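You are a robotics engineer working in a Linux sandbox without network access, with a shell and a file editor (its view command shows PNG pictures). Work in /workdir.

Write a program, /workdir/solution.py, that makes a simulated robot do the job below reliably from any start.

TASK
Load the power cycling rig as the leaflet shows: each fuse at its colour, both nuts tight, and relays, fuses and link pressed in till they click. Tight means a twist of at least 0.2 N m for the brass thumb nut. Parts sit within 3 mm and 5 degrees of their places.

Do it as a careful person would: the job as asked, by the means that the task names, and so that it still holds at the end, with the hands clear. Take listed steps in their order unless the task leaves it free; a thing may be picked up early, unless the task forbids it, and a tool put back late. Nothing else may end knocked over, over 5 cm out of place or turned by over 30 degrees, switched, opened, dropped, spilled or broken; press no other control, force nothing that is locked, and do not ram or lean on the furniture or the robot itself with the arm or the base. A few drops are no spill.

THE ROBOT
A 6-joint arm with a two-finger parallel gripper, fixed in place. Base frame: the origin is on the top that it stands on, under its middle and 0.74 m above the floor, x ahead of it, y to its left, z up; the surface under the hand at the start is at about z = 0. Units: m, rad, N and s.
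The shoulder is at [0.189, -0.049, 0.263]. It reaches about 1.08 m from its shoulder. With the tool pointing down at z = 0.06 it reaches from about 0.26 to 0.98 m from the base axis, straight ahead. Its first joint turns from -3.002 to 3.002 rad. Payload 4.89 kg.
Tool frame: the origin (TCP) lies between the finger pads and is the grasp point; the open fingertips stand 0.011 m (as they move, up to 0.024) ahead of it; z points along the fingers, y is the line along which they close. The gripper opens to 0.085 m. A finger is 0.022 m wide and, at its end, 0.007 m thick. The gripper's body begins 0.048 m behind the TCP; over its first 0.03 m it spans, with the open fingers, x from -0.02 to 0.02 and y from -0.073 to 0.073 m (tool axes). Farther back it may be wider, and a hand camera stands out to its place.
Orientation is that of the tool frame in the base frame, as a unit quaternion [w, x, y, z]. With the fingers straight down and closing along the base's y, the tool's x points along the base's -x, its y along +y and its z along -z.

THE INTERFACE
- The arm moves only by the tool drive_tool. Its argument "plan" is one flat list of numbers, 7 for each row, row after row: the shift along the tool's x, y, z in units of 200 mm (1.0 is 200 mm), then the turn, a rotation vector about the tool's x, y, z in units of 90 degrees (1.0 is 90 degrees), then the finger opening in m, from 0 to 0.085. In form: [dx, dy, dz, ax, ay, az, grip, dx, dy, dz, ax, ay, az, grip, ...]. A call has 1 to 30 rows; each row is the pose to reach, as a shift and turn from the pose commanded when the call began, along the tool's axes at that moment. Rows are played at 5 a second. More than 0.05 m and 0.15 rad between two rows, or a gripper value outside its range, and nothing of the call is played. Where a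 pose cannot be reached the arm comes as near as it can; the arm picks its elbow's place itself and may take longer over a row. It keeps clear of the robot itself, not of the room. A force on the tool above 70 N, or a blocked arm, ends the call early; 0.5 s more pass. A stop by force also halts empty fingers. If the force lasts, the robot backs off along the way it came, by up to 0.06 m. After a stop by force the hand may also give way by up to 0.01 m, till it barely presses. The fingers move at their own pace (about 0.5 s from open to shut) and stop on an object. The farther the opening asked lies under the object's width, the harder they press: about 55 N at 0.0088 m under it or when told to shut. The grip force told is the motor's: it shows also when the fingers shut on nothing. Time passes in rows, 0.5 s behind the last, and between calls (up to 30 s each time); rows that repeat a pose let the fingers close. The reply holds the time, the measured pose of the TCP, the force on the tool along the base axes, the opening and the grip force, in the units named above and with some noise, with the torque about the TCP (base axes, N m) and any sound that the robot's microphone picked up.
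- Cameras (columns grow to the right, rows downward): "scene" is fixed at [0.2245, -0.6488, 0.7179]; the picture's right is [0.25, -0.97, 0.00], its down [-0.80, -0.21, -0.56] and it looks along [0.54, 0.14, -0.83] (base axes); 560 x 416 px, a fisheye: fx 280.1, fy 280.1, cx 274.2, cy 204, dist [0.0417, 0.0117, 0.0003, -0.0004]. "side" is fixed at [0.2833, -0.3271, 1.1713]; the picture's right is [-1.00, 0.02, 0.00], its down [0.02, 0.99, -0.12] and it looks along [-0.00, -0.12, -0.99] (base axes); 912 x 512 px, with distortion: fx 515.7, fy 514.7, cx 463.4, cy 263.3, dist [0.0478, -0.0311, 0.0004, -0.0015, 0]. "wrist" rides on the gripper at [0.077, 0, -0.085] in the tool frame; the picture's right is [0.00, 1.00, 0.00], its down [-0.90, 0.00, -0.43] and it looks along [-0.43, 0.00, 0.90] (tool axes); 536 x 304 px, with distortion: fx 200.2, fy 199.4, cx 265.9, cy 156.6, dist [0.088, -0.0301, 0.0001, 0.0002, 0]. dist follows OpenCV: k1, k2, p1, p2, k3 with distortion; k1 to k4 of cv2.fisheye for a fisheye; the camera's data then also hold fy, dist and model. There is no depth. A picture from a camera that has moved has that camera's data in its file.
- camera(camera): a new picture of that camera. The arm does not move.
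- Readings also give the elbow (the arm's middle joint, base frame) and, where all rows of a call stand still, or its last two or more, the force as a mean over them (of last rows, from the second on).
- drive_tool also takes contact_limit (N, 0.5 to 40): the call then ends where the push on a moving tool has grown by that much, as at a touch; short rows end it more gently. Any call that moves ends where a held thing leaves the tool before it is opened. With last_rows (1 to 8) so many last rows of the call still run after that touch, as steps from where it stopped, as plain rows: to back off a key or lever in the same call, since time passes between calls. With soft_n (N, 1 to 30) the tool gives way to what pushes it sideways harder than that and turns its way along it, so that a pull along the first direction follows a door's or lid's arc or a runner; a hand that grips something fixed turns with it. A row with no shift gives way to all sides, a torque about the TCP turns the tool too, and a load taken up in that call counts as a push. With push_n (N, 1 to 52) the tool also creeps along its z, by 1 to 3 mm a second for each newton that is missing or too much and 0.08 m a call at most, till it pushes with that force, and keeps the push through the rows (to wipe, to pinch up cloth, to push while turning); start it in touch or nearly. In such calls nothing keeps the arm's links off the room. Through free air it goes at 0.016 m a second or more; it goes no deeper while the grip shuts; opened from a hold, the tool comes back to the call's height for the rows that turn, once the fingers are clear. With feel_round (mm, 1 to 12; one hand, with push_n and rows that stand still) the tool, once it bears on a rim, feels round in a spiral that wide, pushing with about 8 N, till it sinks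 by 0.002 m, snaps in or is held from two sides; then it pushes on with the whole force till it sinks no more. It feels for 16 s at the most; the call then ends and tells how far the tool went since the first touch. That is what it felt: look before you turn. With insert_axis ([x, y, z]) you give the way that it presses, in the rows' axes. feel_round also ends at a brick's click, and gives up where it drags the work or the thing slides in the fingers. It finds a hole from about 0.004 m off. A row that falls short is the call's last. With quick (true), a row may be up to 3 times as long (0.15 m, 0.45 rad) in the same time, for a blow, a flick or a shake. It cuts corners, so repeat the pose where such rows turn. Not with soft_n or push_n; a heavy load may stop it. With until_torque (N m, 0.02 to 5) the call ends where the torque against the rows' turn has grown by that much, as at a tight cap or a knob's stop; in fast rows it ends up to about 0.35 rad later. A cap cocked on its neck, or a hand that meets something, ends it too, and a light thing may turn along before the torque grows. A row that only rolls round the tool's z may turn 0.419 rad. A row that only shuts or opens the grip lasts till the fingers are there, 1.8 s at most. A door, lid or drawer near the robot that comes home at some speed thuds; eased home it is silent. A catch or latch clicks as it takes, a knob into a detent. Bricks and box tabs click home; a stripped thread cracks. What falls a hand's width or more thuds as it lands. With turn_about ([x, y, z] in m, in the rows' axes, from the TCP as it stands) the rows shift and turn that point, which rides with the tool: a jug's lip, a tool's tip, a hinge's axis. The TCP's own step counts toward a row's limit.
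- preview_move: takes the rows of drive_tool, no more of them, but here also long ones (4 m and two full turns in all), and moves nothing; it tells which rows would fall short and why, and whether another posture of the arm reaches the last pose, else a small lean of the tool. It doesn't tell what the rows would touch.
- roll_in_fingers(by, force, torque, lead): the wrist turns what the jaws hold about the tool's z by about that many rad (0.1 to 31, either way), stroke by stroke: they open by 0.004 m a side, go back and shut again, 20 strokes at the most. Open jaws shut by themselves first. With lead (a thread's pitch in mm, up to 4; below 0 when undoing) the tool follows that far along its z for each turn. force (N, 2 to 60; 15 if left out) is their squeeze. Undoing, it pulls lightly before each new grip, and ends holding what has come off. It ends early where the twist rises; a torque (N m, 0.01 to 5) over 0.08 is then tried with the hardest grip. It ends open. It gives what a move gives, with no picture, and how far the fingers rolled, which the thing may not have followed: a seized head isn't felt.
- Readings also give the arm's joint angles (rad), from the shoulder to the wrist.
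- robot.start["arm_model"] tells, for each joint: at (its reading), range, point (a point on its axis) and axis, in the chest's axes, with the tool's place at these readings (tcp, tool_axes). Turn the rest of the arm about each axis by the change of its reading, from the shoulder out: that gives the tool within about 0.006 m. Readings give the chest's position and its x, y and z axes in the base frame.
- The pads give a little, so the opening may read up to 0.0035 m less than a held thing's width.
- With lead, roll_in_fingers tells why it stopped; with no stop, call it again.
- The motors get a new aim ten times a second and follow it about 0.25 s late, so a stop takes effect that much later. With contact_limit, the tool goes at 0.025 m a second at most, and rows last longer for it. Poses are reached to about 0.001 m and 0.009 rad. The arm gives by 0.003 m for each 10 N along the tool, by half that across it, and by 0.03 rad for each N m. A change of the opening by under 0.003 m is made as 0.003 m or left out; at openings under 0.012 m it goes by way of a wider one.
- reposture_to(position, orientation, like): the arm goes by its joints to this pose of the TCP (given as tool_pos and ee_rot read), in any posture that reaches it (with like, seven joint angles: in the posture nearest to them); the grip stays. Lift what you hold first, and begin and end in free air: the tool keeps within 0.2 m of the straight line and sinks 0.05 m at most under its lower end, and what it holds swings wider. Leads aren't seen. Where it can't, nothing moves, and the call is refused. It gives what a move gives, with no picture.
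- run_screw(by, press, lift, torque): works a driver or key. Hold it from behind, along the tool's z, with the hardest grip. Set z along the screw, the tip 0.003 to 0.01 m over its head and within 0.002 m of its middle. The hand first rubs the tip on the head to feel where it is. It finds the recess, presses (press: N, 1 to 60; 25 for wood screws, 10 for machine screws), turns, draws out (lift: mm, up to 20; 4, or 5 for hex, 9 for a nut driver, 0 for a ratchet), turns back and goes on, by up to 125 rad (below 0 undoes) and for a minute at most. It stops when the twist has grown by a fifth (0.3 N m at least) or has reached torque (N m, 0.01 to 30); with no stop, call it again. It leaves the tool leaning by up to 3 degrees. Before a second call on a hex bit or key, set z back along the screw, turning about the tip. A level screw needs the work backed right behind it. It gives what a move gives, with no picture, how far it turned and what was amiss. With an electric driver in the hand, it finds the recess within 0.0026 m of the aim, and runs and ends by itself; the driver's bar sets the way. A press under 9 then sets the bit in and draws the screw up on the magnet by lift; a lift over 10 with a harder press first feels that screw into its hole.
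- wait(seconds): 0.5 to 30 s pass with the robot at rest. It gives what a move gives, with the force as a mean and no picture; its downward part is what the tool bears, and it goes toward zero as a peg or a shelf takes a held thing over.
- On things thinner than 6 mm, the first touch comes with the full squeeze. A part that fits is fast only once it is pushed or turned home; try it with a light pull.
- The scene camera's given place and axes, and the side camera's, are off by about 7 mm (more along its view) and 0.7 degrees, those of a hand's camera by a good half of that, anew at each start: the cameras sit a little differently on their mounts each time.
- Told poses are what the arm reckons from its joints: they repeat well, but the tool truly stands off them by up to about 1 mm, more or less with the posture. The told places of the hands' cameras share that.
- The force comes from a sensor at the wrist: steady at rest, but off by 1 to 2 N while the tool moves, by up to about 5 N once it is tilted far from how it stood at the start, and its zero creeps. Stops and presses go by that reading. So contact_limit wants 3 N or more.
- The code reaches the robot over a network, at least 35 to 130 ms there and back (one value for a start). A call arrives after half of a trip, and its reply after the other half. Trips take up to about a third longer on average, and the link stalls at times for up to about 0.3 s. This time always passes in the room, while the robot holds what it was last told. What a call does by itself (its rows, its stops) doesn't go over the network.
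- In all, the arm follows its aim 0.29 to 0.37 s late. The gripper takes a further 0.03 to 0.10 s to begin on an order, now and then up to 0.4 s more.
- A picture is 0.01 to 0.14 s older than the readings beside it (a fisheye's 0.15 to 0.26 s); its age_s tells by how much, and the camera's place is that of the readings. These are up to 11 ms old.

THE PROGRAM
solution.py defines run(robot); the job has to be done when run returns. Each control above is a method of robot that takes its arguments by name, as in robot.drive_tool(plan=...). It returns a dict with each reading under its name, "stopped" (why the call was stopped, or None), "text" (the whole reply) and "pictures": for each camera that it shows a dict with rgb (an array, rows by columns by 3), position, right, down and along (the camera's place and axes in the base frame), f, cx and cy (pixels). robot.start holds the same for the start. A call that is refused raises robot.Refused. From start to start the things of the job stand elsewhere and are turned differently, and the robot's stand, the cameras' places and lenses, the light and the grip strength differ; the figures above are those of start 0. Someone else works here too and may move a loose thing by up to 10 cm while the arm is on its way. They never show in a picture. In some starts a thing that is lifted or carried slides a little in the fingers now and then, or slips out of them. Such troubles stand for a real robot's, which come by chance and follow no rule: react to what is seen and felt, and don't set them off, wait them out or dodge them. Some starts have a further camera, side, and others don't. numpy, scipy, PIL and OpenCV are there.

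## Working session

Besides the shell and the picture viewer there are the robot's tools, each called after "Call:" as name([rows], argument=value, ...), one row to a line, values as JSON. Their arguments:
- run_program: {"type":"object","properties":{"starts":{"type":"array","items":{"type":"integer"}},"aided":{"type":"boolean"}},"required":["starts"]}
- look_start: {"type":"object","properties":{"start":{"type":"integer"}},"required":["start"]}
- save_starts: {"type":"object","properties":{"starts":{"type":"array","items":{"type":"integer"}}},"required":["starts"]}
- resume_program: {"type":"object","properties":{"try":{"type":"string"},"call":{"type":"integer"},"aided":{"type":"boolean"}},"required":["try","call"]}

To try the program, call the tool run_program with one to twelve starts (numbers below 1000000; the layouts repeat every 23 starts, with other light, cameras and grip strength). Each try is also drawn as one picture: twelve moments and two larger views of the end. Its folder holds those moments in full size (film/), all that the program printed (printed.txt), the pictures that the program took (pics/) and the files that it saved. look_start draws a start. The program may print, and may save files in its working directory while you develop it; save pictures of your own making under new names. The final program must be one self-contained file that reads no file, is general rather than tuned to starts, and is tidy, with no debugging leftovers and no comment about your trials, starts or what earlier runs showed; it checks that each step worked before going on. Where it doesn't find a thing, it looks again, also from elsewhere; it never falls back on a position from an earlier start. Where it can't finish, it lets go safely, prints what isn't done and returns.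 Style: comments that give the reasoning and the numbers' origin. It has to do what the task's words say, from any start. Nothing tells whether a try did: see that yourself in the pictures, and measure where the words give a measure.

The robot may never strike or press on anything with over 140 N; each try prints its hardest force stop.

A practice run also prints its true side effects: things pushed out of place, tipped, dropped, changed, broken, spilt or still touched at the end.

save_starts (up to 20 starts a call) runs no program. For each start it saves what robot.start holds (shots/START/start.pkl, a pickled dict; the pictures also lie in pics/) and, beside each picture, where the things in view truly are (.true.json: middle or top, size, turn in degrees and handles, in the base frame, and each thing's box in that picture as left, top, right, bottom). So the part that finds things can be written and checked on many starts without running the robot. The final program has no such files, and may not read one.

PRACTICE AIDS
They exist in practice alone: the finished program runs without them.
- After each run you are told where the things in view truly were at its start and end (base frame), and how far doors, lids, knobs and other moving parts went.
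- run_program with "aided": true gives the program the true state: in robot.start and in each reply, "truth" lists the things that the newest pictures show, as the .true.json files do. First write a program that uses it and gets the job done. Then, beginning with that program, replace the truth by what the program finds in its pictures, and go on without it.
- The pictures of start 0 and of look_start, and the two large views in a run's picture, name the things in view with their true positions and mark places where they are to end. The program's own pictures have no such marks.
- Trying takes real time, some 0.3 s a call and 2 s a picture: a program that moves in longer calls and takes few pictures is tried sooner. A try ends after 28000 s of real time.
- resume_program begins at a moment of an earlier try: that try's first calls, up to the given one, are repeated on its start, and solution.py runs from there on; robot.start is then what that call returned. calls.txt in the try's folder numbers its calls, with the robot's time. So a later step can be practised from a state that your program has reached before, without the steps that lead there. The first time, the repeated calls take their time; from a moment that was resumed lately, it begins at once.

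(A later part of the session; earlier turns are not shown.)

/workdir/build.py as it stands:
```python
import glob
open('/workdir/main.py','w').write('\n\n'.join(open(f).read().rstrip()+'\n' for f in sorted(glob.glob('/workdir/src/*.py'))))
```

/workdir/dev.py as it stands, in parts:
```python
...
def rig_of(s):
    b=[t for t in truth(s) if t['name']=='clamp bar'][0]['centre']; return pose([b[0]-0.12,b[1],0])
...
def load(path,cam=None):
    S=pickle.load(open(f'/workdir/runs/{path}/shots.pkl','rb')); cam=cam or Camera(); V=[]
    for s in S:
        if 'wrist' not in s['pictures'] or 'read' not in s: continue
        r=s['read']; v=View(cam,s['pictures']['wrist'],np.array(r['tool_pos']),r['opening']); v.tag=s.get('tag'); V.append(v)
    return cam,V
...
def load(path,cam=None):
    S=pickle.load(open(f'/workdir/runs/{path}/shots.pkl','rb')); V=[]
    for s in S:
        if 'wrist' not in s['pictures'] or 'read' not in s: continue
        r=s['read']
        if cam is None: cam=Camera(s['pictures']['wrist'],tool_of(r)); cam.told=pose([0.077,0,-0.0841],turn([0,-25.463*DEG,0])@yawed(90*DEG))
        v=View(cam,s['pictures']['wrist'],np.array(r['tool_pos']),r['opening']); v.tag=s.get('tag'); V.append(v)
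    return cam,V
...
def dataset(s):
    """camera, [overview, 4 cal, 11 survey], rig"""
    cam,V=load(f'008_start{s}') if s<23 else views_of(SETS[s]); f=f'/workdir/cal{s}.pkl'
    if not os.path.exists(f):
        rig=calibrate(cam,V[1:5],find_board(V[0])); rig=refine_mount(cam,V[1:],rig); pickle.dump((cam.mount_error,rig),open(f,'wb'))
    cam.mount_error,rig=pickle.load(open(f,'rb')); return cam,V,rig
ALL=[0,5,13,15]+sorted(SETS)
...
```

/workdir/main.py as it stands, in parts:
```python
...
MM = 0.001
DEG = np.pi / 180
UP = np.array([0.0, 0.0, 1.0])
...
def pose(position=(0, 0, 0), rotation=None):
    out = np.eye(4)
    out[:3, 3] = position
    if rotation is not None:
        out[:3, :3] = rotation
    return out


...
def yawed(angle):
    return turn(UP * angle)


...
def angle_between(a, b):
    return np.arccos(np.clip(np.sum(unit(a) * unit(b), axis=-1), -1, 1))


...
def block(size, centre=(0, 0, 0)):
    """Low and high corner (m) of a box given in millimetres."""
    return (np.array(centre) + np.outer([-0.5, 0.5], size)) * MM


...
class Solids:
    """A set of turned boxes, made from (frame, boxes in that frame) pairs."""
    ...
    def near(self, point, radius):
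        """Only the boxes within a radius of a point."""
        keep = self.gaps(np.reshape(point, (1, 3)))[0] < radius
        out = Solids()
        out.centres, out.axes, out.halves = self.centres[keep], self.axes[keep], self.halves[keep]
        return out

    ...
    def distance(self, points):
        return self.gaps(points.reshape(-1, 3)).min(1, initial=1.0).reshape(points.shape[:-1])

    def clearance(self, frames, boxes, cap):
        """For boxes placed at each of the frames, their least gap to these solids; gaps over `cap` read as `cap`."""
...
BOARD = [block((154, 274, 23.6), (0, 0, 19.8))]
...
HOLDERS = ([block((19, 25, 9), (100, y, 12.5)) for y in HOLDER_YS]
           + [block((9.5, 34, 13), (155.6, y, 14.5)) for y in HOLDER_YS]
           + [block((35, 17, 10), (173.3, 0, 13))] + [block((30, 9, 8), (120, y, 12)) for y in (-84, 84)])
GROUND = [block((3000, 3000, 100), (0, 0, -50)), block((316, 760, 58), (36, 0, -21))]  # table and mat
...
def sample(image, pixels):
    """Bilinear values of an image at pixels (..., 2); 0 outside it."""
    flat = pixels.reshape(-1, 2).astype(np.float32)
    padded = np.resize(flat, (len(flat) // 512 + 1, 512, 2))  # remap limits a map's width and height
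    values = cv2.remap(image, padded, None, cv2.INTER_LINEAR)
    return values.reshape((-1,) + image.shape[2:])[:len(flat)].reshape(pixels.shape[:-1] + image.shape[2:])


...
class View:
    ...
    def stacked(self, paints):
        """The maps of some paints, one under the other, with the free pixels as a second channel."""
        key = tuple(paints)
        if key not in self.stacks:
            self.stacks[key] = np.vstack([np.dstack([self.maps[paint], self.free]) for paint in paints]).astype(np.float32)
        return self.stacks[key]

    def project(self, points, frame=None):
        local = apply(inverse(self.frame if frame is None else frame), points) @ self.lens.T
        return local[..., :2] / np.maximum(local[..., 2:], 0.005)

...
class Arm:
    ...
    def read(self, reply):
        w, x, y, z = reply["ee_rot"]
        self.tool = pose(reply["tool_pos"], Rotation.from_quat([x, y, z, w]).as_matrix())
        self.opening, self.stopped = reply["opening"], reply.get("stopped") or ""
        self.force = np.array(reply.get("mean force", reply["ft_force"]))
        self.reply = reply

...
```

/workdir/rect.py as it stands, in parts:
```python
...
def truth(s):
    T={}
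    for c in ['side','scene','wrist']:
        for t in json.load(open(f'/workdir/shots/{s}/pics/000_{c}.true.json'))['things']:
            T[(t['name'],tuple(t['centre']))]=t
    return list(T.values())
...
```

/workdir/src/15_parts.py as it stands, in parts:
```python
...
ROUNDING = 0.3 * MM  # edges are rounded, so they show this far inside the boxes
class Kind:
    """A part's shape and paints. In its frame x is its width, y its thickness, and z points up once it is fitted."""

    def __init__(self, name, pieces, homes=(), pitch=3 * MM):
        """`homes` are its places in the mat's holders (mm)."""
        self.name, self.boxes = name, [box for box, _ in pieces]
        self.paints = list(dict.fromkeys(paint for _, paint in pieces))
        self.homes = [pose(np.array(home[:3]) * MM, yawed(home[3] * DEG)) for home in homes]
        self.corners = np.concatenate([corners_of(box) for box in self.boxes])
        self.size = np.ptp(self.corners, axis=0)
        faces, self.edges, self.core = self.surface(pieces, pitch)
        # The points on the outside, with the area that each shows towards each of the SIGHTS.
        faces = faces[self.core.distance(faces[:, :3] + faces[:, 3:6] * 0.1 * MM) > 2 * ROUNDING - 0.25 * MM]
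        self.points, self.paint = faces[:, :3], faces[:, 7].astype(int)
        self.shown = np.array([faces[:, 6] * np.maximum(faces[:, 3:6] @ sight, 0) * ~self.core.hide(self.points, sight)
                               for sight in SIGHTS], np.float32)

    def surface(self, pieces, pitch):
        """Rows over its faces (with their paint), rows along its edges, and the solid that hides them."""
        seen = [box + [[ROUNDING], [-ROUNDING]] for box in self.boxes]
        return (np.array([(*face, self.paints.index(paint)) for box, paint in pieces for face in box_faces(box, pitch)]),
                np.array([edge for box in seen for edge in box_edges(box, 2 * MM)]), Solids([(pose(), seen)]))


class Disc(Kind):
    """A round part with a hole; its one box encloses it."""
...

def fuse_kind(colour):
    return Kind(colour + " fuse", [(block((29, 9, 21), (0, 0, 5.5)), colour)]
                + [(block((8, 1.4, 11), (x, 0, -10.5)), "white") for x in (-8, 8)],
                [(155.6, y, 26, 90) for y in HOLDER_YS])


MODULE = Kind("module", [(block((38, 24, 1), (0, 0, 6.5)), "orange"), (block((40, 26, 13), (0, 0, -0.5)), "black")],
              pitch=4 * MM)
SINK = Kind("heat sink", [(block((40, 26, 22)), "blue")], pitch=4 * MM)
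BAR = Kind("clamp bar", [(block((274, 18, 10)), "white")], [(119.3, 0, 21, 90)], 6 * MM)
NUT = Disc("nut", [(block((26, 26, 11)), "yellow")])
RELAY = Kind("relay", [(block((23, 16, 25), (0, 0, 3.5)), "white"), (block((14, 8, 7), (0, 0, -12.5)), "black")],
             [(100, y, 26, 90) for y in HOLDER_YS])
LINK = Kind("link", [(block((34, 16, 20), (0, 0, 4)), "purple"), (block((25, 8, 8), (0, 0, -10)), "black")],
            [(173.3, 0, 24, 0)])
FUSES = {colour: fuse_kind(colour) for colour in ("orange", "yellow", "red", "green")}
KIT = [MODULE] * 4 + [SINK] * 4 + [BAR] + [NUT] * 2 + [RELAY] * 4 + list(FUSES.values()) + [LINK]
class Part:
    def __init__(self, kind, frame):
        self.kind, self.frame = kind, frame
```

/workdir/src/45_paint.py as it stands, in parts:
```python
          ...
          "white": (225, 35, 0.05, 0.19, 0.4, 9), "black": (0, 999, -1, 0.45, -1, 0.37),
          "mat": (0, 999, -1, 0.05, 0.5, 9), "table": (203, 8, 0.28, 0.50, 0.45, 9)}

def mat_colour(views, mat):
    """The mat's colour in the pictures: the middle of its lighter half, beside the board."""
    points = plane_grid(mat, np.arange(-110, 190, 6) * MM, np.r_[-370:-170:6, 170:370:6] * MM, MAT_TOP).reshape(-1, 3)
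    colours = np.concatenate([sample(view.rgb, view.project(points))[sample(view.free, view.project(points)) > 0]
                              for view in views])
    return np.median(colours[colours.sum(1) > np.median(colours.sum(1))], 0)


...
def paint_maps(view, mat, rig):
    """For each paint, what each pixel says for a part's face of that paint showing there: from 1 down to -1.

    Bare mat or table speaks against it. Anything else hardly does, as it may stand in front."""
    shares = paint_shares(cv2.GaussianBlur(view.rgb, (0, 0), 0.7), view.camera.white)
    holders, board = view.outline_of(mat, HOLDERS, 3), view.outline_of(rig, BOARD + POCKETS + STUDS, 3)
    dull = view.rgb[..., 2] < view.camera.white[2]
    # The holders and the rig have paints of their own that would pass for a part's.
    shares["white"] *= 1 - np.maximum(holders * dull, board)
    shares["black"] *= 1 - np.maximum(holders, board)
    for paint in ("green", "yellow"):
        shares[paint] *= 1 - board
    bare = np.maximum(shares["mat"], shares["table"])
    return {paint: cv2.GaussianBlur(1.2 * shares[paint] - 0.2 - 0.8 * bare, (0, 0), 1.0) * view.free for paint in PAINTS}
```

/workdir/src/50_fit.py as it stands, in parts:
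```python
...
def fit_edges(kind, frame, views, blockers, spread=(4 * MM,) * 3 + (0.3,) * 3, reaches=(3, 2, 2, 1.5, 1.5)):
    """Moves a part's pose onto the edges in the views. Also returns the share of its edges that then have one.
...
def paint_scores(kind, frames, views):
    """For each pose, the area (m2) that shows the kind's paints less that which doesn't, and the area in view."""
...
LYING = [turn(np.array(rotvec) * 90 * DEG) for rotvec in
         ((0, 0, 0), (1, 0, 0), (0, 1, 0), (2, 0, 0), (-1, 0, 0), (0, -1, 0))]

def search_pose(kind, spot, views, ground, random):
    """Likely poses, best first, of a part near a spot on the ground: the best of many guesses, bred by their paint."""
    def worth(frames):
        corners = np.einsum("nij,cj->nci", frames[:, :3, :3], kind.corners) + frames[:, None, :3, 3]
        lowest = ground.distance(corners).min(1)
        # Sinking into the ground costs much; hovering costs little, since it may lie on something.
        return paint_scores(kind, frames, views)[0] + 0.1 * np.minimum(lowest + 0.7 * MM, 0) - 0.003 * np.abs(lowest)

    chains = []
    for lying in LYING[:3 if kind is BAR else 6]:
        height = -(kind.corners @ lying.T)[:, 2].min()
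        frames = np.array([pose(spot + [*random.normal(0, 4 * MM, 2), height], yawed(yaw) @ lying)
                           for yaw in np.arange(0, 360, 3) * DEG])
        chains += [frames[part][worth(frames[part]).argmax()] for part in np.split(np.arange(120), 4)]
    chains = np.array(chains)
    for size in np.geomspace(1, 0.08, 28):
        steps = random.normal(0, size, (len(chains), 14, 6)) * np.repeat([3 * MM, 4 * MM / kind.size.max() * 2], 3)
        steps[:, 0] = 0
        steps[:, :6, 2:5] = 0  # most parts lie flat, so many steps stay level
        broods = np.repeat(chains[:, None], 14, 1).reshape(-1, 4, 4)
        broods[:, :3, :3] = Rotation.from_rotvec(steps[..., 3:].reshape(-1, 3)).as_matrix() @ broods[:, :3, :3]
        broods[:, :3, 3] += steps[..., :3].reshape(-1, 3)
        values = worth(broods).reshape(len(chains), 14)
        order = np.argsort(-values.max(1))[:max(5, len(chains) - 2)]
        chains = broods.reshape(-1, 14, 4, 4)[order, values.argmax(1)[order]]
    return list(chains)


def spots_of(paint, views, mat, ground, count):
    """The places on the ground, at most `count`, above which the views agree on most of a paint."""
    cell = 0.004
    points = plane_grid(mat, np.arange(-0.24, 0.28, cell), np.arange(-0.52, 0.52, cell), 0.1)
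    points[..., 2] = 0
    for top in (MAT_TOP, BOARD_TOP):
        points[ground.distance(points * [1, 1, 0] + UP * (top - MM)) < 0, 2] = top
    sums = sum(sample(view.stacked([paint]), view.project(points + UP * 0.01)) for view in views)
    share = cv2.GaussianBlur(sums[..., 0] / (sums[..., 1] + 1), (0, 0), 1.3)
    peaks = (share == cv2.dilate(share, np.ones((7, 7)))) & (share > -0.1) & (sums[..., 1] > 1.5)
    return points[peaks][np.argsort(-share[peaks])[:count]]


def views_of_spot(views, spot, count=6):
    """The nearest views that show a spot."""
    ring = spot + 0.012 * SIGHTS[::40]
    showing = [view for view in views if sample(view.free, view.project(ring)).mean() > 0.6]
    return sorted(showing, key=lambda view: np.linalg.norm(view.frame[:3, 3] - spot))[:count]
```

View /workdir/v/a.png

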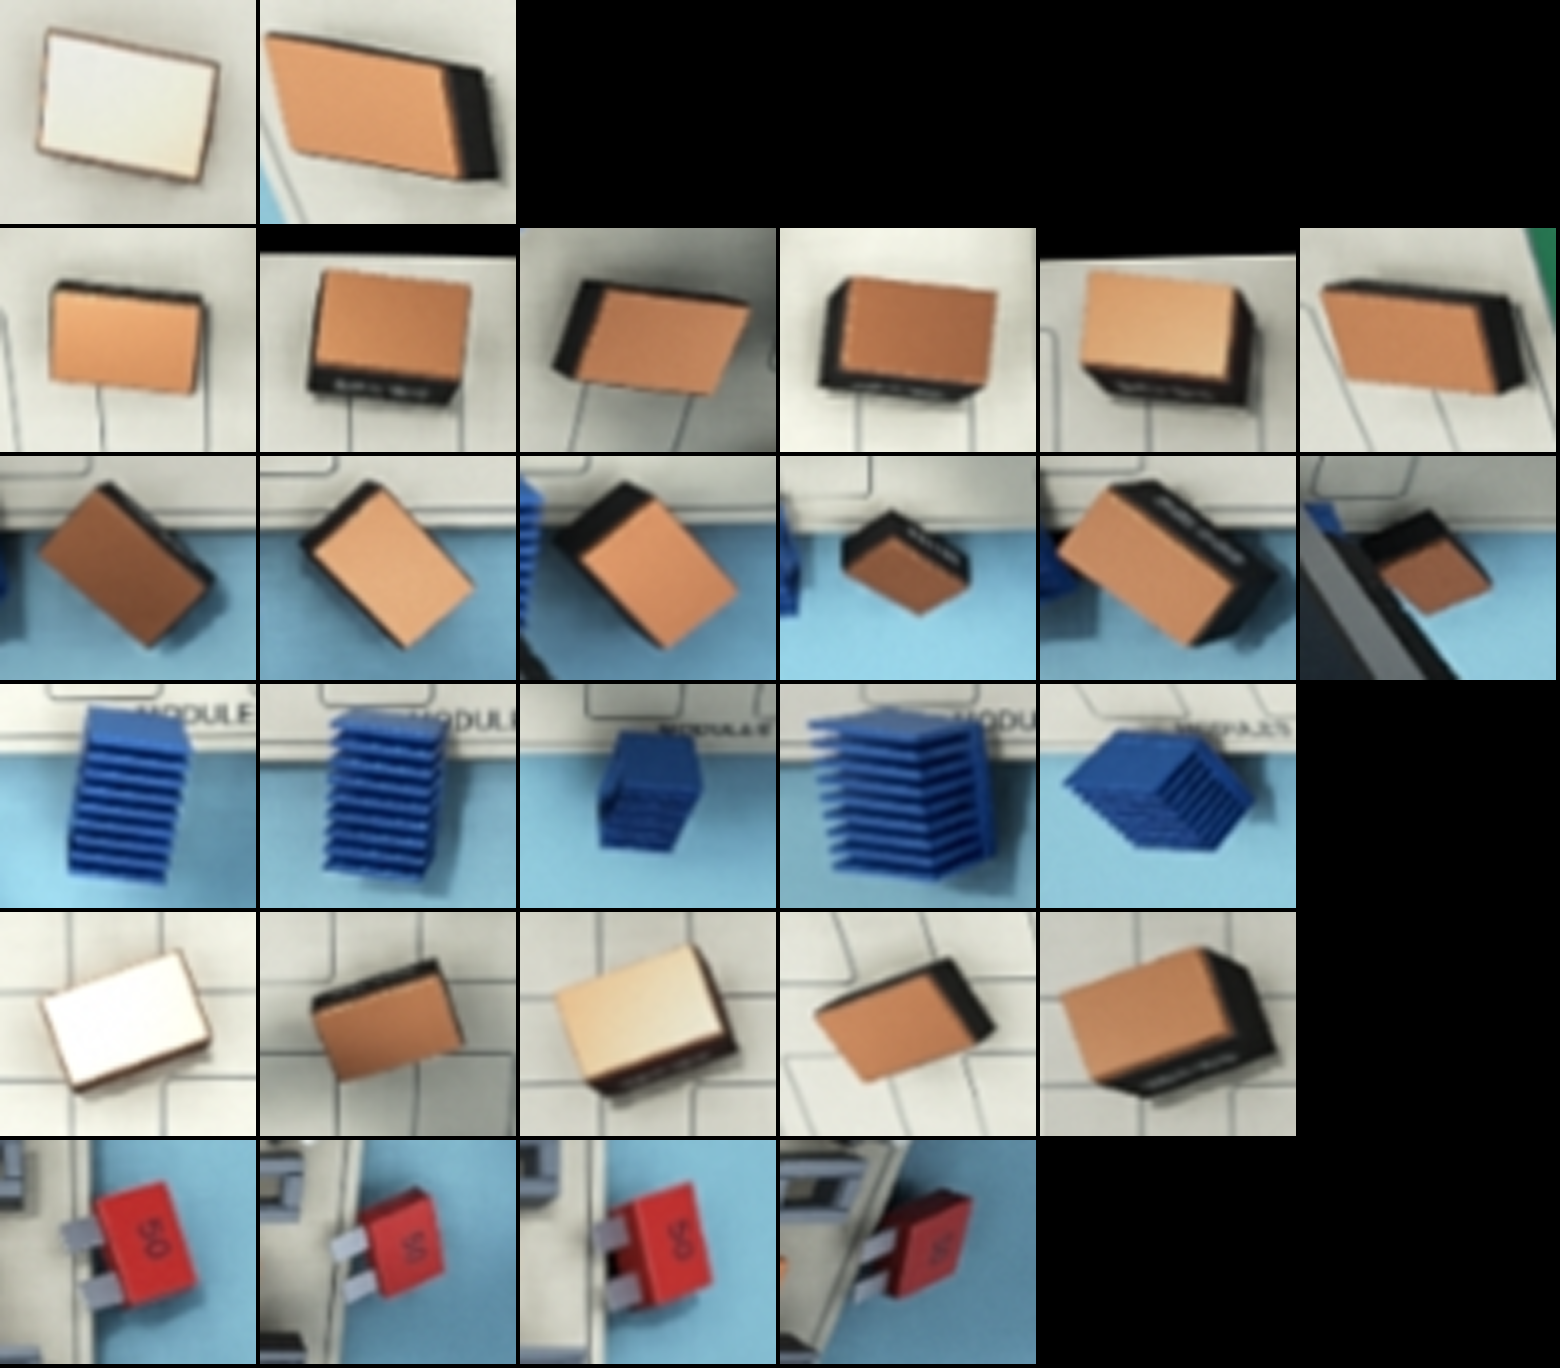

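```bash
cd /workdir; python3 - <<'E'
p='/workdir/src/15_parts.py'; s=open(p).read()
s=s.replace('''    def __init__(self, name, pieces, homes=(), pitch=3 * MM):
        """`homes` are its places in the mat's holders (mm)."""
        self.name, self.boxes = name, [box for box, _ in pieces]
''','''    def __init__(self, name, pieces, pitch=3 * MM, hull=None):
        """`pieces` are (box, paint) pairs, the main paint first; `hull` stands for them where room is reckoned."""
        self.name, self.boxes = name, [hull] if hull is not None else [box for box, _ in pieces]
''')
s=s.replace("        self.homes = [pose(np.array(home[:3]) * MM, yawed(home[3] * DEG)) for home in homes]\n","")
s=s.replace("seen = [box + [[ROUNDING], [-ROUNDING]] for box in self.boxes]","seen = [box + [[ROUNDING], [-ROUNDING]] for box, _ in pieces]")
a=s.index('def fuse_kind'); b=s.index('FUSES = {')
s=s[:a]+'''def fuse_kind(colour):
    return Kind(colour + " fuse", [(block((29, 9, 21), (0, 0, 5.5)), colour)]
                + [(block((8, 1.4, 11), (x, 0, -10.5)), "white") for x in (-8, 8)])


MODULE = Kind("module", [(block((38, 24, 1), (0, 0, 6.5)), "orange"), (block((40, 26, 13), (0, 0, -0.5)), "black")],
              4 * MM, block((40, 26, 14)))
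SINK = Kind("heat sink", [(block((40, 26, 4.5), (0, 0, -8.75)), "blue")]
            + [(block((2.2, 26, 17.5), (x, 0, 2.25)), "blue") for x in np.linspace(-18.9, 18.9, 8)],
            5 * MM, block((40, 26, 22)))
BAR = Kind("clamp bar", [(block((274, 18, 10)), "white")], 6 * MM)
NUT = Disc("nut", [(block((26, 26, 11)), "yellow")])
RELAY = Kind("relay", [(block((23, 16, 25), (0, 0, 3.5)), "white"), (block((14, 8, 7), (0, 0, -12.5)), "black")])
LINK = Kind("link", [(block((34, 16, 20), (0, 0, 4)), "purple"), (block((25, 8, 8), (0, 0, -10)), "black")])
'''+s[b:]
s=s.replace('''    def __init__(self, kind, frame):
        self.kind, self.frame = kind, frame
''','''    def __init__(self, kind, frame, merit=1.0):
        self.kind, self.frame, self.merit = kind, frame, merit

    @property
    def group(self):
        return self.frame, self.kind.boxes
''')
open(p,'w').write(s)
p='/workdir/src/45_paint.py'; s=open(p).read()
s=s.replace('"mat": (0, 999, -1, 0.05, 0.5, 9)','"mat": (0, 999, -1, 0.05, 0.5, 1.05)').replace("Bare mat or table speaks against it. Anything else hardly does, as it may stand in front.","Bare mat or table speaks against it. Glare hardly does, nor anything else, which may stand in front.")
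open(p,'w').write(s)
p='/workdir/src/50_fit.py'; s=open(p).read()
a=s.index('def search_pose'); b=s.index('def spots_of')
s=s[:a]+'''def distinct(frames):
    """The frames less those that are like an earlier one, or like it turned half round."""
    alike = ((np.linalg.norm(frames[:, None, :3, 3] - frames[None, :, :3, 3], axis=-1) < 5 * MM)
             & (frames[:, :3, 2] @ frames[:, :3, 2].T > 0.96) & (np.abs(frames[:, :3, 0] @ frames[:, :3, 0].T) > 0.96))
    return frames[~np.tril(alike, -1).any(1)]


def search_pose(kind, spot, views, ground, random):
    """Likely poses of a part near a spot on the ground: many guesses, bred by how well their paints show."""
    def worth(frames):
        corners = np.einsum("nij,cj->nci", frames[:, :3, :3], kind.corners) + frames[:, None, :3, 3]
        lowest = ground.distance(corners).min(1)
        # Sinking into the ground costs much; hovering costs little, since it may lie on something.
        return paint_scores(kind, frames, views)[0] + 0.1 * np.minimum(lowest + 0.7 * MM, 0) - 0.003 * np.abs(lowest)

    def level(frames, shifts):
        """Shifts along the frames' own axes, less their upward part."""
        return np.einsum("nij,nj->ni", frames[:, :3, :3], shifts) * [1, 1, 0]

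    stride, chains = np.maximum(kind.size / 8, 3 * MM), []
    for lying in LYING:
        frames = np.array([pose(spot - UP * (kind.corners @ lying.T)[:, 2].min(), yawed(yaw) @ lying)
                           for yaw in np.arange(0, 360, 2.25) * DEG])
        frames[:, :3, 3] += level(frames, random.normal(0, 1.3 * stride, (len(frames), 3)))
        chains += [quarter[worth(quarter).argmax()] for quarter in np.split(frames, 4)]
    chains, brood = np.array(chains), 14
    for size in np.geomspace(1, 0.08, 28):
        young = np.repeat(chains, brood, 0)
        # Each brood keeps its parent. Most parts lie flat, so half of the others stay level.
        rank = np.arange(len(young))[:, None] % brood
        free = (rank > brood / 2) * [1, 1, 0] + (rank > 0) * UP
        young[:, :3, 3] += (level(young, random.normal(0, size * stride, (len(young), 3))) * (rank > 0)
                            + UP * random.normal(0, size * 3 * MM, rank.shape) * (rank > brood / 2))
        turns = random.normal(0, size * 9 * MM / kind.size.max(), (len(young), 3)) * free
        young[:, :3, :3] = Rotation.from_rotvec(turns).as_matrix() @ young[:, :3, :3]
        values = worth(young).reshape(len(chains), brood)
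        best = young.reshape(-1, brood, 4, 4)[np.arange(len(chains)), values.argmax(1)]
        chains = distinct(best[np.argsort(-values.max(1))])[:max(7, len(chains) - 1)]
    return chains


def fitted_part(kind, frame, views, blockers, **how):
    """A part fitted to the views from a rough pose. Its merit is near 1 if it is really there, and under 0.7 if not."""
    frame, edge_share = fit_edges(kind, frame, views, blockers, **how)
    score, area = paint_scores(kind, frame[None], views)[:, 0]
    part = Part(kind, frame, edge_share + 0.5 * score / max(area, 1e-4))
    part.dbg = (edge_share, score * 1e6, area * 1e6)
    return part


'''+s[b:]
open(p,'w').write(s)
E
python3 build.py; cat > t13.py <<'E'
from dev import *
from geo import tpose,overlay
KN={'test module':MODULE,'heat sink':SINK,'clamp bar':BAR,'plug-in relay':RELAY,**{c+' fuse':k for c,k in FUSES.items()}}
def job(s):
    cam,V,rig=dataset(s); V=V[5:]; cam.white=mat_colour(V,rig)
    for v in V: v.maps=paint_maps(v,rig,rig)
    ground=Solids([(rig,GROUND+BOARD)]); random=np.random.default_rng(0); blockers=Solids([(rig,HOLDERS+BOARD)]); out=[]
    for kind in dict.fromkeys(KIT):
        for spot in spots_of(kind.paints[0],V,rig,ground,KIT.count(kind)+(8 if kind is RELAY else 4)):
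            vs=views_of_spot(V,spot+UP*0.01)
            if len(vs)<2: continue
            P=[fitted_part(kind,f,vs,blockers.near(spot,0.15)) for f in search_pose(kind,spot,vs,ground,random)]
            out.append((kind.name,spot,len(vs),[(p.frame,p.dbg) for p in P]))
    pickle.dump((rig,out),open(f'v/hyp{s}.pkl','wb'))
if __name__=='__main__':
    import multiprocessing as mp
    cv2.setNumThreads(1)
    with mp.Pool(2) as p: p.map(job,ALL)
E
export OMP_NUM_THREADS=1 OPENBLAS_NUM_THREADS=1; time python3 t13.py
cat > t15.py <<'E'
from dev import *
from geo import tpose
KN={'test module':MODULE,'heat sink':SINK,'clamp bar':BAR,'plug-in relay':RELAY,**{c+' fuse':k for c,k in FUSES.items()}}
K={k.name:k for k in KIT}
def err(kind,f,t,dx):
    d=np.linalg.norm(f[:3,3]-dx-t['centre'])*1000; tilt=angle_between(f[:3,2],UP)/DEG
    if kind is BAR: tilt=min(tilt,180-tilt)
    return d,abs(tilt-t['tilt'])
bad=0;n=0;good=[];fal=[]
for s in ALL:
    rig,out=pickle.load(open(f'v/hyp{s}.pkl','rb')); T=truth(s%23); dx=rig[:3,3]-rig_of(s%23)[:3,3]-[0.0007,0,0]
    P=[]
    for name,spot,nv,H in out:
        mx=max(h[1][1] for h in H)
        m=[h[1][0]+0.5*h[1][1]/max(h[1][2],100) for h in H]; k=int(np.argmax(m)); P.append((m[k],K[name],H[k][0],nv,H,m))
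    P.sort(key=lambda p:-p[0]); S=[]; rej=[]
    for p in P:
        if S and Solids([(q[2],q[1].boxes) for q in S]).clearance(p[2][None],p[1].boxes,0.01)[0]<-0.004: continue
        if sum(q[1] is p[1] for q in S)<KIT.count(p[1]): S.append(p)
        else: rej.append(p)
    fal+=[(round(p[0],2),p[1].name,s) for p in rej[:1]]
    if len(S)<20: print(s,'found',len(S))
    good+=[(round(p[0],2),p[1].name,s,p[3]) for p in S]
    for t in T:
        kind=KN[t['name']]; c=[p for p in S if p[1] is kind]; n+=1
        p=min(c,key=lambda p:err(kind,p[2],t,dx)[0]); d,a=err(kind,p[2],t,dx)
        if d>2.5 or a>8:
            bad+=1; print(s,kind.name,'nv',p[3],'d %.1f a %.0f tilt %d'%(d,a,t['tilt']),np.round((np.array(t['centre'])-rig[:3,3])*1000),' | '.join('m%.2f e%.2f s%.0f d%.0f a%.0f'%(m,h[1][0],h[1][1],*err(kind,h[0],t,dx)) for m,h in sorted(zip(p[5],p[4]),key=lambda x:-x[0])[:3]))
print(bad,n); print(sorted(good)[:14]); print(sorted(fal)[::-1][:8])
E
python3 t15.py
```

```text
0 heat sink nv 5 d 0.6 a 94 tilt 16 [ 205. -287.   17.] m0.72 e0.37 s942 d1 a94 | m0.71 e0.37 s816 d5 a73 | m0.70 e0.36 s844 d10 a162
0 heat sink nv 5 d 6.1 a 71 tilt 22 [ 199. -202.   18.] m0.73 e0.38 s909 d6 a71 | m0.70 e0.38 s736 d7 a66 | m0.66 e0.35 s819 d8 a47
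0 red fuse nv 4 d 10.7 a 34 tilt 102 [122. 390.  10.] m0.73 e0.42 s388 d11 a34 | m0.58 e0.31 s337 d7 a16 | m0.51 e0.30 s319 d7 a13
5 found 19
5 module nv 2 d 8.0 a 5 tilt 17 [ 204. -378.   13.] m0.57 e0.20 s579 d8 a5 | m0.56 e0.28 s579 d11 a13 | m0.49 e0.20 s601 d5 a10
5 relay nv 2 d 58.1 a 90 tilt 0 [100. 292.  26.] m0.89 e0.64 s390 d58 a90 | m0.70 e0.40 s409 d56 a89 | m0.64 e0.37 s371 d60 a92
5 red fuse nv 4 d 11.6 a 31 tilt 104 [182. 383.  12.] m0.62 e0.37 s344 d12 a31 | m0.53 e0.25 s319 d8 a34 | m0.49 e0.22 s331 d4 a16
5 relay nv 2 d 4.6 a 46 tilt 90 [ 36. 393.  12.] m0.71 e0.41 s338 d5 a46 | m0.69 e0.42 s449 d3 a2 | m0.65 e0.40 s365 d1 a8
13 heat sink nv 3 d 3.2 a 17 tilt 0 [  20. -373.   19.] m0.86 e0.44 s1281 d3 a17 | m0.85 e0.45 s1102 d3 a95 | m0.85 e0.44 s1130 d1 a178
13 heat sink nv 4 d 1.2 a 102 tilt 0 [ 108. -378.   19.] m0.86 e0.46 s1109 d1 a102 | m0.85 e0.43 s1029 d3 a159 | m0.82 e0.44 s1019 d4 a87
13 heat sink nv 3 d 0.9 a 175 tilt 0 [  19. -315.   19.] m0.99 e0.59 s996 d1 a175 | m0.91 e0.52 s878 d1 a3 | m0.75 e0.34 s953 d4 a94
13 relay nv 5 d 10.3 a 69 tilt 90 [121. 330.  16.] m0.48 e0.26 s257 d10 a69 | m0.45 e0.30 s245 d2 a7 | m0.43 e0.25 s254 d6 a4
15 heat sink nv 6 d 0.9 a 177 tilt 0 [172. 115.  19.] m1.01 e0.60 s1072 d1 a177 | m0.98 e0.56 s1156 d1 a2 | m0.91 e0.51 s992 d3 a90
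15 heat sink nv 3 d 1.7 a 177 tilt 0 [  18. -175.   19.] m0.97 e0.53 s1028 d2 a177 | m0.93 e0.49 s1162 d2 a7 | m0.82 e0.38 s994 d3 a93
15 module nv 5 d 5.1 a 14 tilt 16 [ 207. -293.   12.] m0.77 e0.41 s707 d5 a14 | m0.70 e0.36 s670 d2 a12 | m0.61 e0.32 s544 d2 a22
15 heat sink nv 4 d 2.0 a 94 tilt 0 [  83. -375.   19.] m0.87 e0.46 s1185 d2 a94 | m0.85 e0.43 s1127 d1 a80 | m0.84 e0.44 s1195 d3 a13
15 red fuse nv 4 d 11.2 a 25 tilt 102 [156. 387.   8.] m0.79 e0.53 s378 d11 a25 | m0.63 e0.33 s373 d8 a38 | m0.60 e0.34 s314 d6 a17
23 heat sink nv 5 d 1.9 a 90 tilt 0 [  63. -322.   19.] m0.81 e0.42 s852 d2 a90 | m0.79 e0.39 s835 d2 a90 | m0.79 e0.42 s854 d0 a1
23 heat sink nv 5 d 1.6 a 134 tilt 22 [ 199. -202.   18.] m0.95 e0.51 s1068 d2 a134 | m0.86 e0.43 s1034 d1 a1 | m0.74 e0.33 s1088 d2 a62
24 heat sink nv 6 d 1.6 a 173 tilt 0 [194. -23.  19.] m0.88 e0.45 s1051 d2 a173 | m0.88 e0.46 s1174 d1 a21 | m0.84 e0.42 s1087 d1 a92
24 heat sink nv 6 d 1.0 a 177 tilt 0 [ 180. -166.   19.] m0.90 e0.50 s1030 d1 a177 | m0.88 e0.48 s1052 d1 a4 | m0.86 e0.45 s1019 d1 a96
24 module nv 4 d 7.6 a 8 tilt 15 [  14. -389.   13.] m0.51 e0.24 s555 d8 a8 | m0.33 e0.20 s206 d7 a77 | m0.27 e0.22 s104 d5 a62
24 heat sink nv 4 d 1.7 a 179 tilt 0 [ 112. -359.   19.] m0.95 e0.51 s1117 d2 a179 | m0.94 e0.51 s1169 d0 a1 | m0.85 e0.43 s1089 d5 a16
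24 heat sink nv 5 d 1.0 a 17 tilt 0 [ 193. -331.   19.] m0.90 e0.48 s1123 d1 a17 | m0.85 e0.43 s1106 d1 a105 | m0.85 e0.43 s1098 d1 a95
24 yellow fuse nv 6 d 10.7 a 29 tilt 104 [206. 167.  10.] m0.80 e0.53 s386 d11 a29 | m0.74 e0.41 s484 d1 a5 | m0.47 e0.24 s344 d5 a10
24 red fuse nv 4 d 12.0 a 14 tilt 102 [158. 390.  10.] m0.74 e0.50 s369 d12 a14 | m0.69 e0.35 s468 d0 a5 | m0.54 e0.26 s331 d6 a26
25 found 19
25 module nv 5 d 4.3 a 17 tilt 23 [ 204. -192.   12.] m0.77 e0.45 s620 d4 a17 | m0.54 e0.35 s327 d10 a9 | m0.50 e0.39 s215 d1 a40
25 heat sink nv 3 d 1.1 a 177 tilt 0 [  29. -332.   19.] m0.97 e0.58 s980 d1 a177 | m0.92 e0.52 s1051 d1 a5 | m0.81 e0.46 s691 d9 a89
25 heat sink nv 4 d 2.2 a 16 tilt 0 [ 189. -371.   19.] m0.92 e0.49 s1140 d2 a16 | m0.90 e0.47 s1061 d1 a100 | m0.88 e0.48 s962 d1 a76
25 relay nv 3 d 92.5 a 90 tilt 0 [100. 178.  26.] m0.93 e0.68 s355 d92 a90 | m0.69 e0.50 s267 d97 a84 | m0.60 e0.37 s295 d96 a77
26 heat sink nv 4 d 2.0 a 175 tilt 0 [ 105. -348.   19.] m0.96 e0.55 s1079 d2 a175 | m0.92 e0.51 s1067 d1 a2 | m0.80 e0.40 s994 d3 a91
26 heat sink nv 3 d 2.5 a 170 tilt 0 [  18. -379.   19.] m0.96 e0.51 s1012 d2 a170 | m0.89 e0.43 s1144 d2 a8 | m0.81 e0.35 s1183 d3 a85
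26 heat sink nv 6 d 1.4 a 176 tilt 0 [ 142. -284.   19.] m0.96 e0.55 s1066 d1 a176 | m0.95 e0.54 s1151 d1 a4 | m0.83 e0.41 s1099 d2 a92
27 heat sink nv 4 d 1.8 a 92 tilt 0 [  29. -212.   19.] m0.74 e0.37 s791 d2 a92 | m0.74 e0.39 s737 d0 a2 | m0.71 e0.35 s823 d3 a89
27 orange fuse nv 5 d 11.0 a 2 tilt 91 [206. 318.   9.] m0.74 e0.45 s406 d11 a2 | m0.54 e0.27 s399 d5 a10 | m0.50 e0.27 s340 d9 a2
27 relay nv 2 d 6.6 a 3 tilt 90 [ 16. 372.  16.] m0.98 e0.65 s430 d7 a3 | m0.92 e0.56 s382 d6 a47 | m0.91 e0.68 s359 d1 a0
28 found 19
28 module nv 2 d 4.8 a 3 tilt 17 [ 204. -378.   13.] m0.80 e0.47 s629 d5 a3 | m0.55 e0.28 s578 d11 a16 | m0.54 e0.24 s614 d6 a9
28 heat sink nv 4 d 3.1 a 147 tilt 20 [  81. -386.   18.] m0.84 e0.42 s1024 d3 a147 | m0.55 e0.26 s732 d4 a78 | m0.55 e0.26 s736 d7 a70
28 relay nv 2 d 57.9 a 89 tilt 0 [100. 292.  26.] m0.93 e0.70 s378 d58 a89 | m0.76 e0.45 s419 d57 a87 | m0.69 e0.40 s332 d58 a3
28 red fuse nv 4 d 10.4 a 44 tilt 104 [182. 383.  12.] m0.67 e0.37 s368 d10 a44 | m0.54 e0.29 s295 d3 a32 | m0.43 e0.21 s230 d6 a68
28 relay nv 2 d 3.2 a 2 tilt 90 [ 36. 393.  12.] m0.75 e0.42 s548 d3 a2 | m0.66 e0.33 s483 d0 a4 | m0.65 e0.41 s333 d8 a78
29 heat sink nv 3 d 0.8 a 175 tilt 0 [  27. -356.   19.] m1.05 e0.59 s1070 d1 a175 | m0.99 e0.54 s1241 d1 a3 | m0.79 e0.36 s1146 d2 a91
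29 module nv 3 d 11.6 a 18 tilt 20 [ 167. -384.   14.] m0.46 e0.25 s453 d12 a18 | m0.38 e0.29 s166 d0 a48 | m0.27 e0.27 s11 d12 a158
29 red fuse nv 4 d 11.4 a 22 tilt 101 [138. 392.   8.] m0.73 e0.50 s355 d11 a22 | m0.48 e0.28 s316 d5 a17 | m0.41 e0.21 s226 d5 a18
30 found 19
30 relay nv 6 d 53.9 a 90 tilt 0 [100. 234.  26.] m0.84 e0.61 s380 d54 a90 | m0.67 e0.48 s315 d50 a90 | m0.52 e0.28 s366 d54 a87
30 relay nv 2 d 3.2 a 5 tilt 90 [ 22. 370.  16.] m0.78 e0.54 s352 d3 a5 | m0.75 e0.57 s280 d6 a2 | m0.69 e0.46 s298 d8 a2
31 module nv 6 d 4.5 a 10 tilt 14 [ 208. -136.   12.] m0.54 e0.27 s552 d4 a10 | m0.36 e0.22 s294 d5 a10 | m0.24 e0.17 s122 d8 a51
31 heat sink nv 4 d 0.6 a 179 tilt 0 [  73. -376.   19.] m0.86 e0.43 s1035 d1 a179 | m0.85 e0.43 s986 d3 a91 | m0.81 e0.39 s1052 d2 a93
31 relay nv 3 d 53.7 a 90 tilt 0 [100. 178.  26.] m0.97 e0.72 s399 d54 a90 | m0.74 e0.57 s265 d54 a90 | m0.52 e0.25 s383 d53 a88
32 found 19
32 heat sink nv 4 d 6.1 a 78 tilt 17 [  91. -387.   17.] m0.72 e0.36 s993 d6 a78 | m0.71 e0.33 s1040 d6 a71 | m0.70 e0.34 s1017 d9 a15
32 heat sink nv 2 d 0.7 a 176 tilt 0 [  -9. -306.   19.] m0.86 e0.44 s871 d1 a176 | m0.86 e0.41 s786 d4 a89 | m0.84 e0.46 s886 d13 a82
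real	2m31.635s
user	4m46.482s
sys	0m3.905s
Traceback (most recent call last):
  File "/workdir/t15.py", line 26, in <module>
    p=min(c,key=lambda p:err(kind,p[2],t,dx)[0]); d,a=err(kind,p[2],t,dx)
ValueError: min() iterable argument is empty
```

```bash
cd /workdir; python3 - <<'E'
p='/workdir/src/50_fit.py'; s=open(p).read()
s=s.replace('''        return paint_scores(kind, frames, views)[0] + 0.1 * np.minimum(lowest + 0.7 * MM, 0) - 0.003 * np.abs(lowest)''','''        return paint_scores(kind, frames, views)[0] + 0.01 * np.minimum(lowest + MM, 0) - 0.002 * np.abs(lowest)''')
s=s.replace('''    sums = sum(sample(view.stacked([paint]), view.project(points + UP * 0.01)) for view in views)
    share = cv2.GaussianBlur(sums[..., 0] / (sums[..., 1] + 1), (0, 0), 1.3)
    peaks = (share == cv2.dilate(share, np.ones((7, 7)))) & (share > -0.1) & (sums[..., 1] > 1.5)
''','''    sums = sum(sample(view.stacked([paint]), view.project(points + UP * np.array([[[[0.010]]], [[[0.026]]]])))
               for view in views)
    share = np.max([cv2.GaussianBlur(level[..., 0] / (level[..., 1] + 1), (0, 0), 1.3) for level in sums], 0)
    peaks = (share == cv2.dilate(share, np.ones((7, 7)))) & (share > -0.1) & (sums[0, ..., 1] > 1.5)
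''')
s=s.replace("np.geomspace(1, 0.08, 28)","np.geomspace(1, 0.1, 40)")
open(p,'w').write(s)
p='t15.py'; s=open(p).read()
s=s.replace("m=[h[1][0]+0.5*h[1][1]/max(h[1][2],100) for h in H]","m=[h[1][0]+0.5*h[1][1]/max(h[1][2],100)+0.5*(h[1][1]/max(mx,100)-1)+(0.1*(h[0][2,2]>0.85)-0.1 if name=='heat sink' else 0) for h in H]")
s=s.replace("        p=min(c,","        if not c: print(s,'none',kind.name); continue\n        p=min(c,")
open(p,'w').write(s)
p='t13.py'; s=open(p).read()
s=s.replace("(8 if kind is RELAY else 4)","(14 if kind is RELAY else 3)")
open(p,'w').write(s)
E
python3 build.py; export OMP_NUM_THREADS=1 OPENBLAS_NUM_THREADS=1; time python3 t13.py; python3 t15.py
```

```text
0 heat sink nv 5 d 1.8 a 9 tilt 0 [  63. -322.   19.] m0.86 e0.48 s948 d2 a9 | m0.73 e0.45 s881 d2 a90 | m0.72 e0.42 s921 d1 a93
0 relay nv 2 d 6.2 a 0 tilt 90 [ 22. 253.  16.] m0.70 e0.36 s458 d6 a0 | m0.69 e0.38 s412 d5 a85 | m0.64 e0.40 s435 d2 a7
5 heat sink nv 4 d 3.6 a 2 tilt 20 [  81. -386.   18.] m0.88 e0.44 s1185 d4 a2 | m0.61 e0.36 s1008 d3 a145 | m0.48 e0.30 s906 d3 a72
13 heat sink nv 3 d 4.3 a 17 tilt 0 [  20. -373.   19.] m0.86 e0.45 s1251 d4 a17 | m0.85 e0.50 s1092 d1 a2 | m0.85 e0.45 s1239 d3 a16
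13 heat sink nv 4 d 5.0 a 27 tilt 0 [ 108. -378.   19.] m0.79 e0.46 s1110 d5 a27 | m0.74 e0.44 s1198 d3 a35 | m0.71 e0.44 s1132 d4 a87
13 heat sink nv 3 d 1.0 a 175 tilt 0 [  19. -315.   19.] m0.85 e0.60 s999 d1 a175 | m0.76 e0.39 s1096 d2 a15 | m0.62 e0.33 s1112 d2 a91
13 relay nv 6 d 7.8 a 15 tilt 90 [ 63. 181.  16.] m0.54 e0.29 s289 d8 a15 | m0.49 e0.26 s286 d10 a3 | m0.47 e0.24 s287 d10 a11
13 red fuse nv 4 d 10.4 a 69 tilt 125 [196. 374.  13.] m0.76 e0.50 s360 d10 a69 | m0.70 e0.41 s377 d2 a7 | m0.57 e0.38 s345 d8 a25
13 relay nv 5 d 7.0 a 34 tilt 90 [121. 330.  16.] m0.46 e0.25 s286 d7 a34 | m0.45 e0.24 s276 d8 a33 | m0.41 e0.27 s261 d5 a8
15 module nv 2 d 3.2 a 3 tilt 0 [  -2. -325.   15.] m0.86 e0.65 s419 d3 a3 | m0.22 e0.35 s215 d8 a48 | m-0.06 e0.26 s94 d15 a88
15 heat sink nv 3 d 3.3 a 10 tilt 0 [  18. -175.   19.] m0.87 e0.44 s1154 d3 a10 | m0.87 e0.47 s1091 d2 a10 | m0.76 e0.45 s1055 d1 a174
15 heat sink nv 4 d 1.0 a 9 tilt 0 [  83. -375.   19.] m0.93 e0.52 s1215 d1 a9 | m0.78 e0.50 s1110 d3 a172 | m0.71 e0.43 s1122 d1 a86
15 relay nv 2 d 3.5 a 4 tilt 90 [ 31. 391.  12.] m0.72 e0.51 s333 d4 a4 | m0.69 e0.48 s315 d0 a2 | m0.67 e0.47 s282 d5 a80
23 heat sink nv 5 d 0.9 a 9 tilt 0 [  63. -322.   19.] m0.82 e0.43 s959 d1 a9 | m0.67 e0.39 s912 d2 a88 | m0.66 e0.39 s900 d1 a87
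24 heat sink nv 6 d 2.1 a 20 tilt 0 [194. -23.  19.] m0.89 e0.47 s1153 d2 a20 | m0.74 e0.46 s1057 d1 a171 | m0.70 e0.42 s1040 d1 a88
24 heat sink nv 4 d 1.9 a 14 tilt 0 [ 112. -359.   19.] m0.93 e0.48 s1290 d2 a14 | m0.81 e0.54 s1106 d2 a175 | m0.67 e0.41 s1142 d1 a105
24 heat sink nv 5 d 2.3 a 17 tilt 0 [ 193. -331.   19.] m0.89 e0.47 s1155 d2 a17 | m0.75 e0.44 s1137 d1 a90 | m0.73 e0.43 s1102 d2 a89
25 heat sink nv 6 d 0.9 a 16 tilt 0 [ 190. -250.   19.] m0.84 e0.48 s955 d1 a16 | m0.77 e0.46 s999 d1 a175 | m0.68 e0.40 s940 d1 a91
25 heat sink nv 3 d 1.9 a 18 tilt 0 [  29. -332.   19.] m0.93 e0.53 s1186 d2 a18 | m0.81 e0.60 s974 d0 a178 | m0.58 e0.36 s1024 d3 a91
25 heat sink nv 4 d 0.6 a 16 tilt 0 [ 189. -371.   19.] m0.92 e0.50 s1130 d1 a16 | m0.73 e0.48 s999 d1 a75 | m0.72 e0.42 s1037 d1 a106
25 relay nv 6 d 6.9 a 31 tilt 0 [100. 178.  26.] m-0.06 e0.25 s33 d7 a31 | m-0.07 e0.27 s28 d2 a2 | m-0.13 e0.22 s26 d7 a40
26 heat sink nv 3 d 3.5 a 10 tilt 0 [ -11. -307.   19.] m0.84 e0.45 s789 d3 a10 | m0.75 e0.44 s839 d4 a96 | m0.71 e0.35 s829 d11 a90
26 heat sink nv 3 d 3.1 a 15 tilt 0 [  18. -379.   19.] m0.83 e0.44 s1149 d3 a15 | m0.72 e0.35 s1288 d3 a88 | m0.72 e0.37 s1251 d10 a90
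27 heat sink nv 6 d 0.4 a 10 tilt 0 [181. -44.  19.] m0.82 e0.44 s1071 d0 a10 | m0.69 e0.40 s1075 d1 a83 | m0.65 e0.35 s1093 d0 a106
27 heat sink nv 4 d 1.0 a 9 tilt 0 [  29. -212.   19.] m0.72 e0.39 s838 d1 a9 | m0.69 e0.42 s873 d0 a81 | m0.58 e0.35 s821 d3 a93
27 relay nv 2 d 4.2 a 2 tilt 90 [ 16. 372.  16.] m0.94 e0.57 s454 d4 a2 | m0.86 e0.58 s385 d6 a46 | m0.80 e0.68 s358 d1 a0
28 module nv 2 d 3.4 a 1 tilt 17 [ 204. -378.   13.] m0.99 e0.64 s702 d3 a1 | m0.64 e0.33 s624 d3 a2 | m0.50 e0.27 s514 d7 a12
28 heat sink nv 4 d 5.1 a 7 tilt 20 [  81. -386.   18.] m0.88 e0.45 s1286 d5 a7 | m0.69 e0.45 s985 d3 a142 | m0.60 e0.35 s1071 d9 a68
28 relay nv 5 d 2.9 a 16 tilt 0 [100. 292.  26.] m-0.27 e0.21 s3 d3 a16 | m-0.29 e0.25 s-8 d4 a18 | m-0.41 e0.21 s-19 d4 a18
29 found 19
29 heat sink nv 6 d 0.6 a 10 tilt 0 [  89. -228.   19.] m0.80 e0.43 s1109 d1 a10 | m0.70 e0.37 s1175 d1 a91 | m0.68 e0.44 s1050 d1 a179
29 none orange fuse
30 module nv 2 d 2.6 a 3 tilt 0 [  -7. -342.   15.] m0.63 e0.47 s296 d3 a3 | m0.12 e0.26 s159 d8 a55 | m0.03 e0.14 s165 d16 a63
30 heat sink nv 6 d 1.6 a 10 tilt 0 [ 169. -150.   19.] m0.87 e0.50 s1043 d2 a10 | m0.74 e0.44 s1059 d2 a83 | m0.71 e0.46 s976 d1 a175
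30 relay nv 2 d 5.2 a 43 tilt 90 [ 22. 370.  16.] m0.86 e0.50 s381 d5 a43 | m0.81 e0.72 s297 d0 a1 | m0.63 e0.56 s283 d6 a2
31 heat sink nv 5 d 2.1 a 9 tilt 0 [  84. -289.   19.] m0.85 e0.46 s1115 d2 a9 | m0.69 e0.45 s1004 d1 a175 | m0.67 e0.41 s1026 d1 a90
32 heat sink nv 4 d 1.6 a 65 tilt 17 [  91. -387.   17.] m0.77 e0.43 s1290 d2 a65 | m0.74 e0.42 s1212 d2 a142 | m0.68 e0.40 s1149 d2 a24
32 heat sink nv 2 d 2.9 a 25 tilt 0 [  -9. -306.   19.] m0.75 e0.36 s930 d3 a25 | m0.71 e0.36 s976 d2 a94 | m0.69 e0.41 s885 d1 a176
33 heat sink nv 6 d 1.1 a 13 tilt 0 [  78. -260.   19.] m0.82 e0.45 s1032 d1 a13 | m0.72 e0.43 s1060 d2 a82 | m0.71 e0.44 s998 d2 a89
33 heat sink nv 6 d 2.7 a 9 tilt 0 [ 193. -308.   19.] m0.88 e0.45 s1214 d3 a9 | m0.73 e0.46 s1046 d2 a171 | m0.71 e0.41 s1139 d2 a97
34 module nv 2 d 2.6 a 5 tilt 0 [  -8. -368.   15.] m0.53 e0.39 s276 d3 a5 | m0.30 e0.24 s214 d11 a13 | m0.15 e0.21 s177 d17 a61
34 heat sink nv 3 d 2.1 a 24 tilt 0 [  52. -339.   19.] m0.89 e0.49 s1199 d2 a24 | m0.75 e0.51 s1020 d3 a175 | m0.64 e0.37 s1121 d2 a69
34 relay nv 4 d 4.3 a 56 tilt 90 [103. 380.  16.] m0.68 e0.34 s433 d4 a56 | m0.65 e0.30 s449 d1 a40 | m0.56 e0.31 s435 d1 a3
35 found 15
35 heat sink nv 3 d 3.5 a 6 tilt 0 [  10. -269.   20.] m0.72 e0.45 s715 d4 a6 | m0.65 e0.51 s659 d0 a179 | m0.62 e0.34 s774 d4 a24
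35 heat sink nv 3 d 0.3 a 178 tilt 0 [  21. -221.   20.] m0.88 e0.67 s772 d0 a178 | m0.82 e0.55 s745 d1 a3 | m0.59 e0.35 s773 d10 a95
35 none clamp bar
35 none relay
35 none relay
35 none relay
35 none relay
37 heat sink nv 4 d 3.1 a 17 tilt 0 [ 124. -370.   19.] m0.90 e0.44 s1373 d3 a17 | m0.76 e0.42 s1320 d5 a92 | m0.72 e0.46 s1153 d2 a179
37 heat sink nv 3 d 3.1 a 19 tilt 0 [  -3. -375.   19.] m0.83 e0.39 s1180 d3 a19 | m0.74 e0.42 s1151 d3 a163 | m0.73 e0.40 s1129 d4 a96
37 relay nv 6 d 5.4 a 22 tilt 0 [101. 235.  26.] m-0.26 e0.27 s-6 d5 a22 | m-0.36 e0.23 s-15 d2 a9 | m-0.44 e0.23 s-29 d5 a25
46 288
[(np.float64(-0.27), 'relay', 28, 5), (np.float64(-0.26), 'relay', 37, 6), (np.float64(-0.06), 'relay', 25, 6), (np.float64(-0.04), 'relay', 37, 6), (np.float64(0.05), 'relay', 30, 6), (np.float64(0.13), 'relay', 5, 5), (np.float64(0.21), 'relay', 31, 6), (np.float64(0.46), 'relay', 13, 5), (np.float64(0.53), 'module', 34, 2), (np.float64(0.54), 'relay', 13, 6), (np.float64(0.57), 'relay', 23, 2), (np.float64(0.63), 'module', 30, 2), (np.float64(0.66), 'relay', 32, 6), (np.float64(0.68), 'relay', 34, 4)]
[(np.float64(0.74), 'heat sink', 0), (np.float64(0.64), 'heat sink', 32), (np.float64(0.56), 'heat sink', 5), (np.float64(0.46), 'heat sink', 29), (np.float64(0.46), 'heat sink', 15), (np.float64(0.43), 'heat sink', 33), (np.float64(0.39), 'heat sink', 37), (np.float64(0.39), 'heat sink', 30)]
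real	2m47.803s
user	5m16.033s
sys	0m4.097s
```

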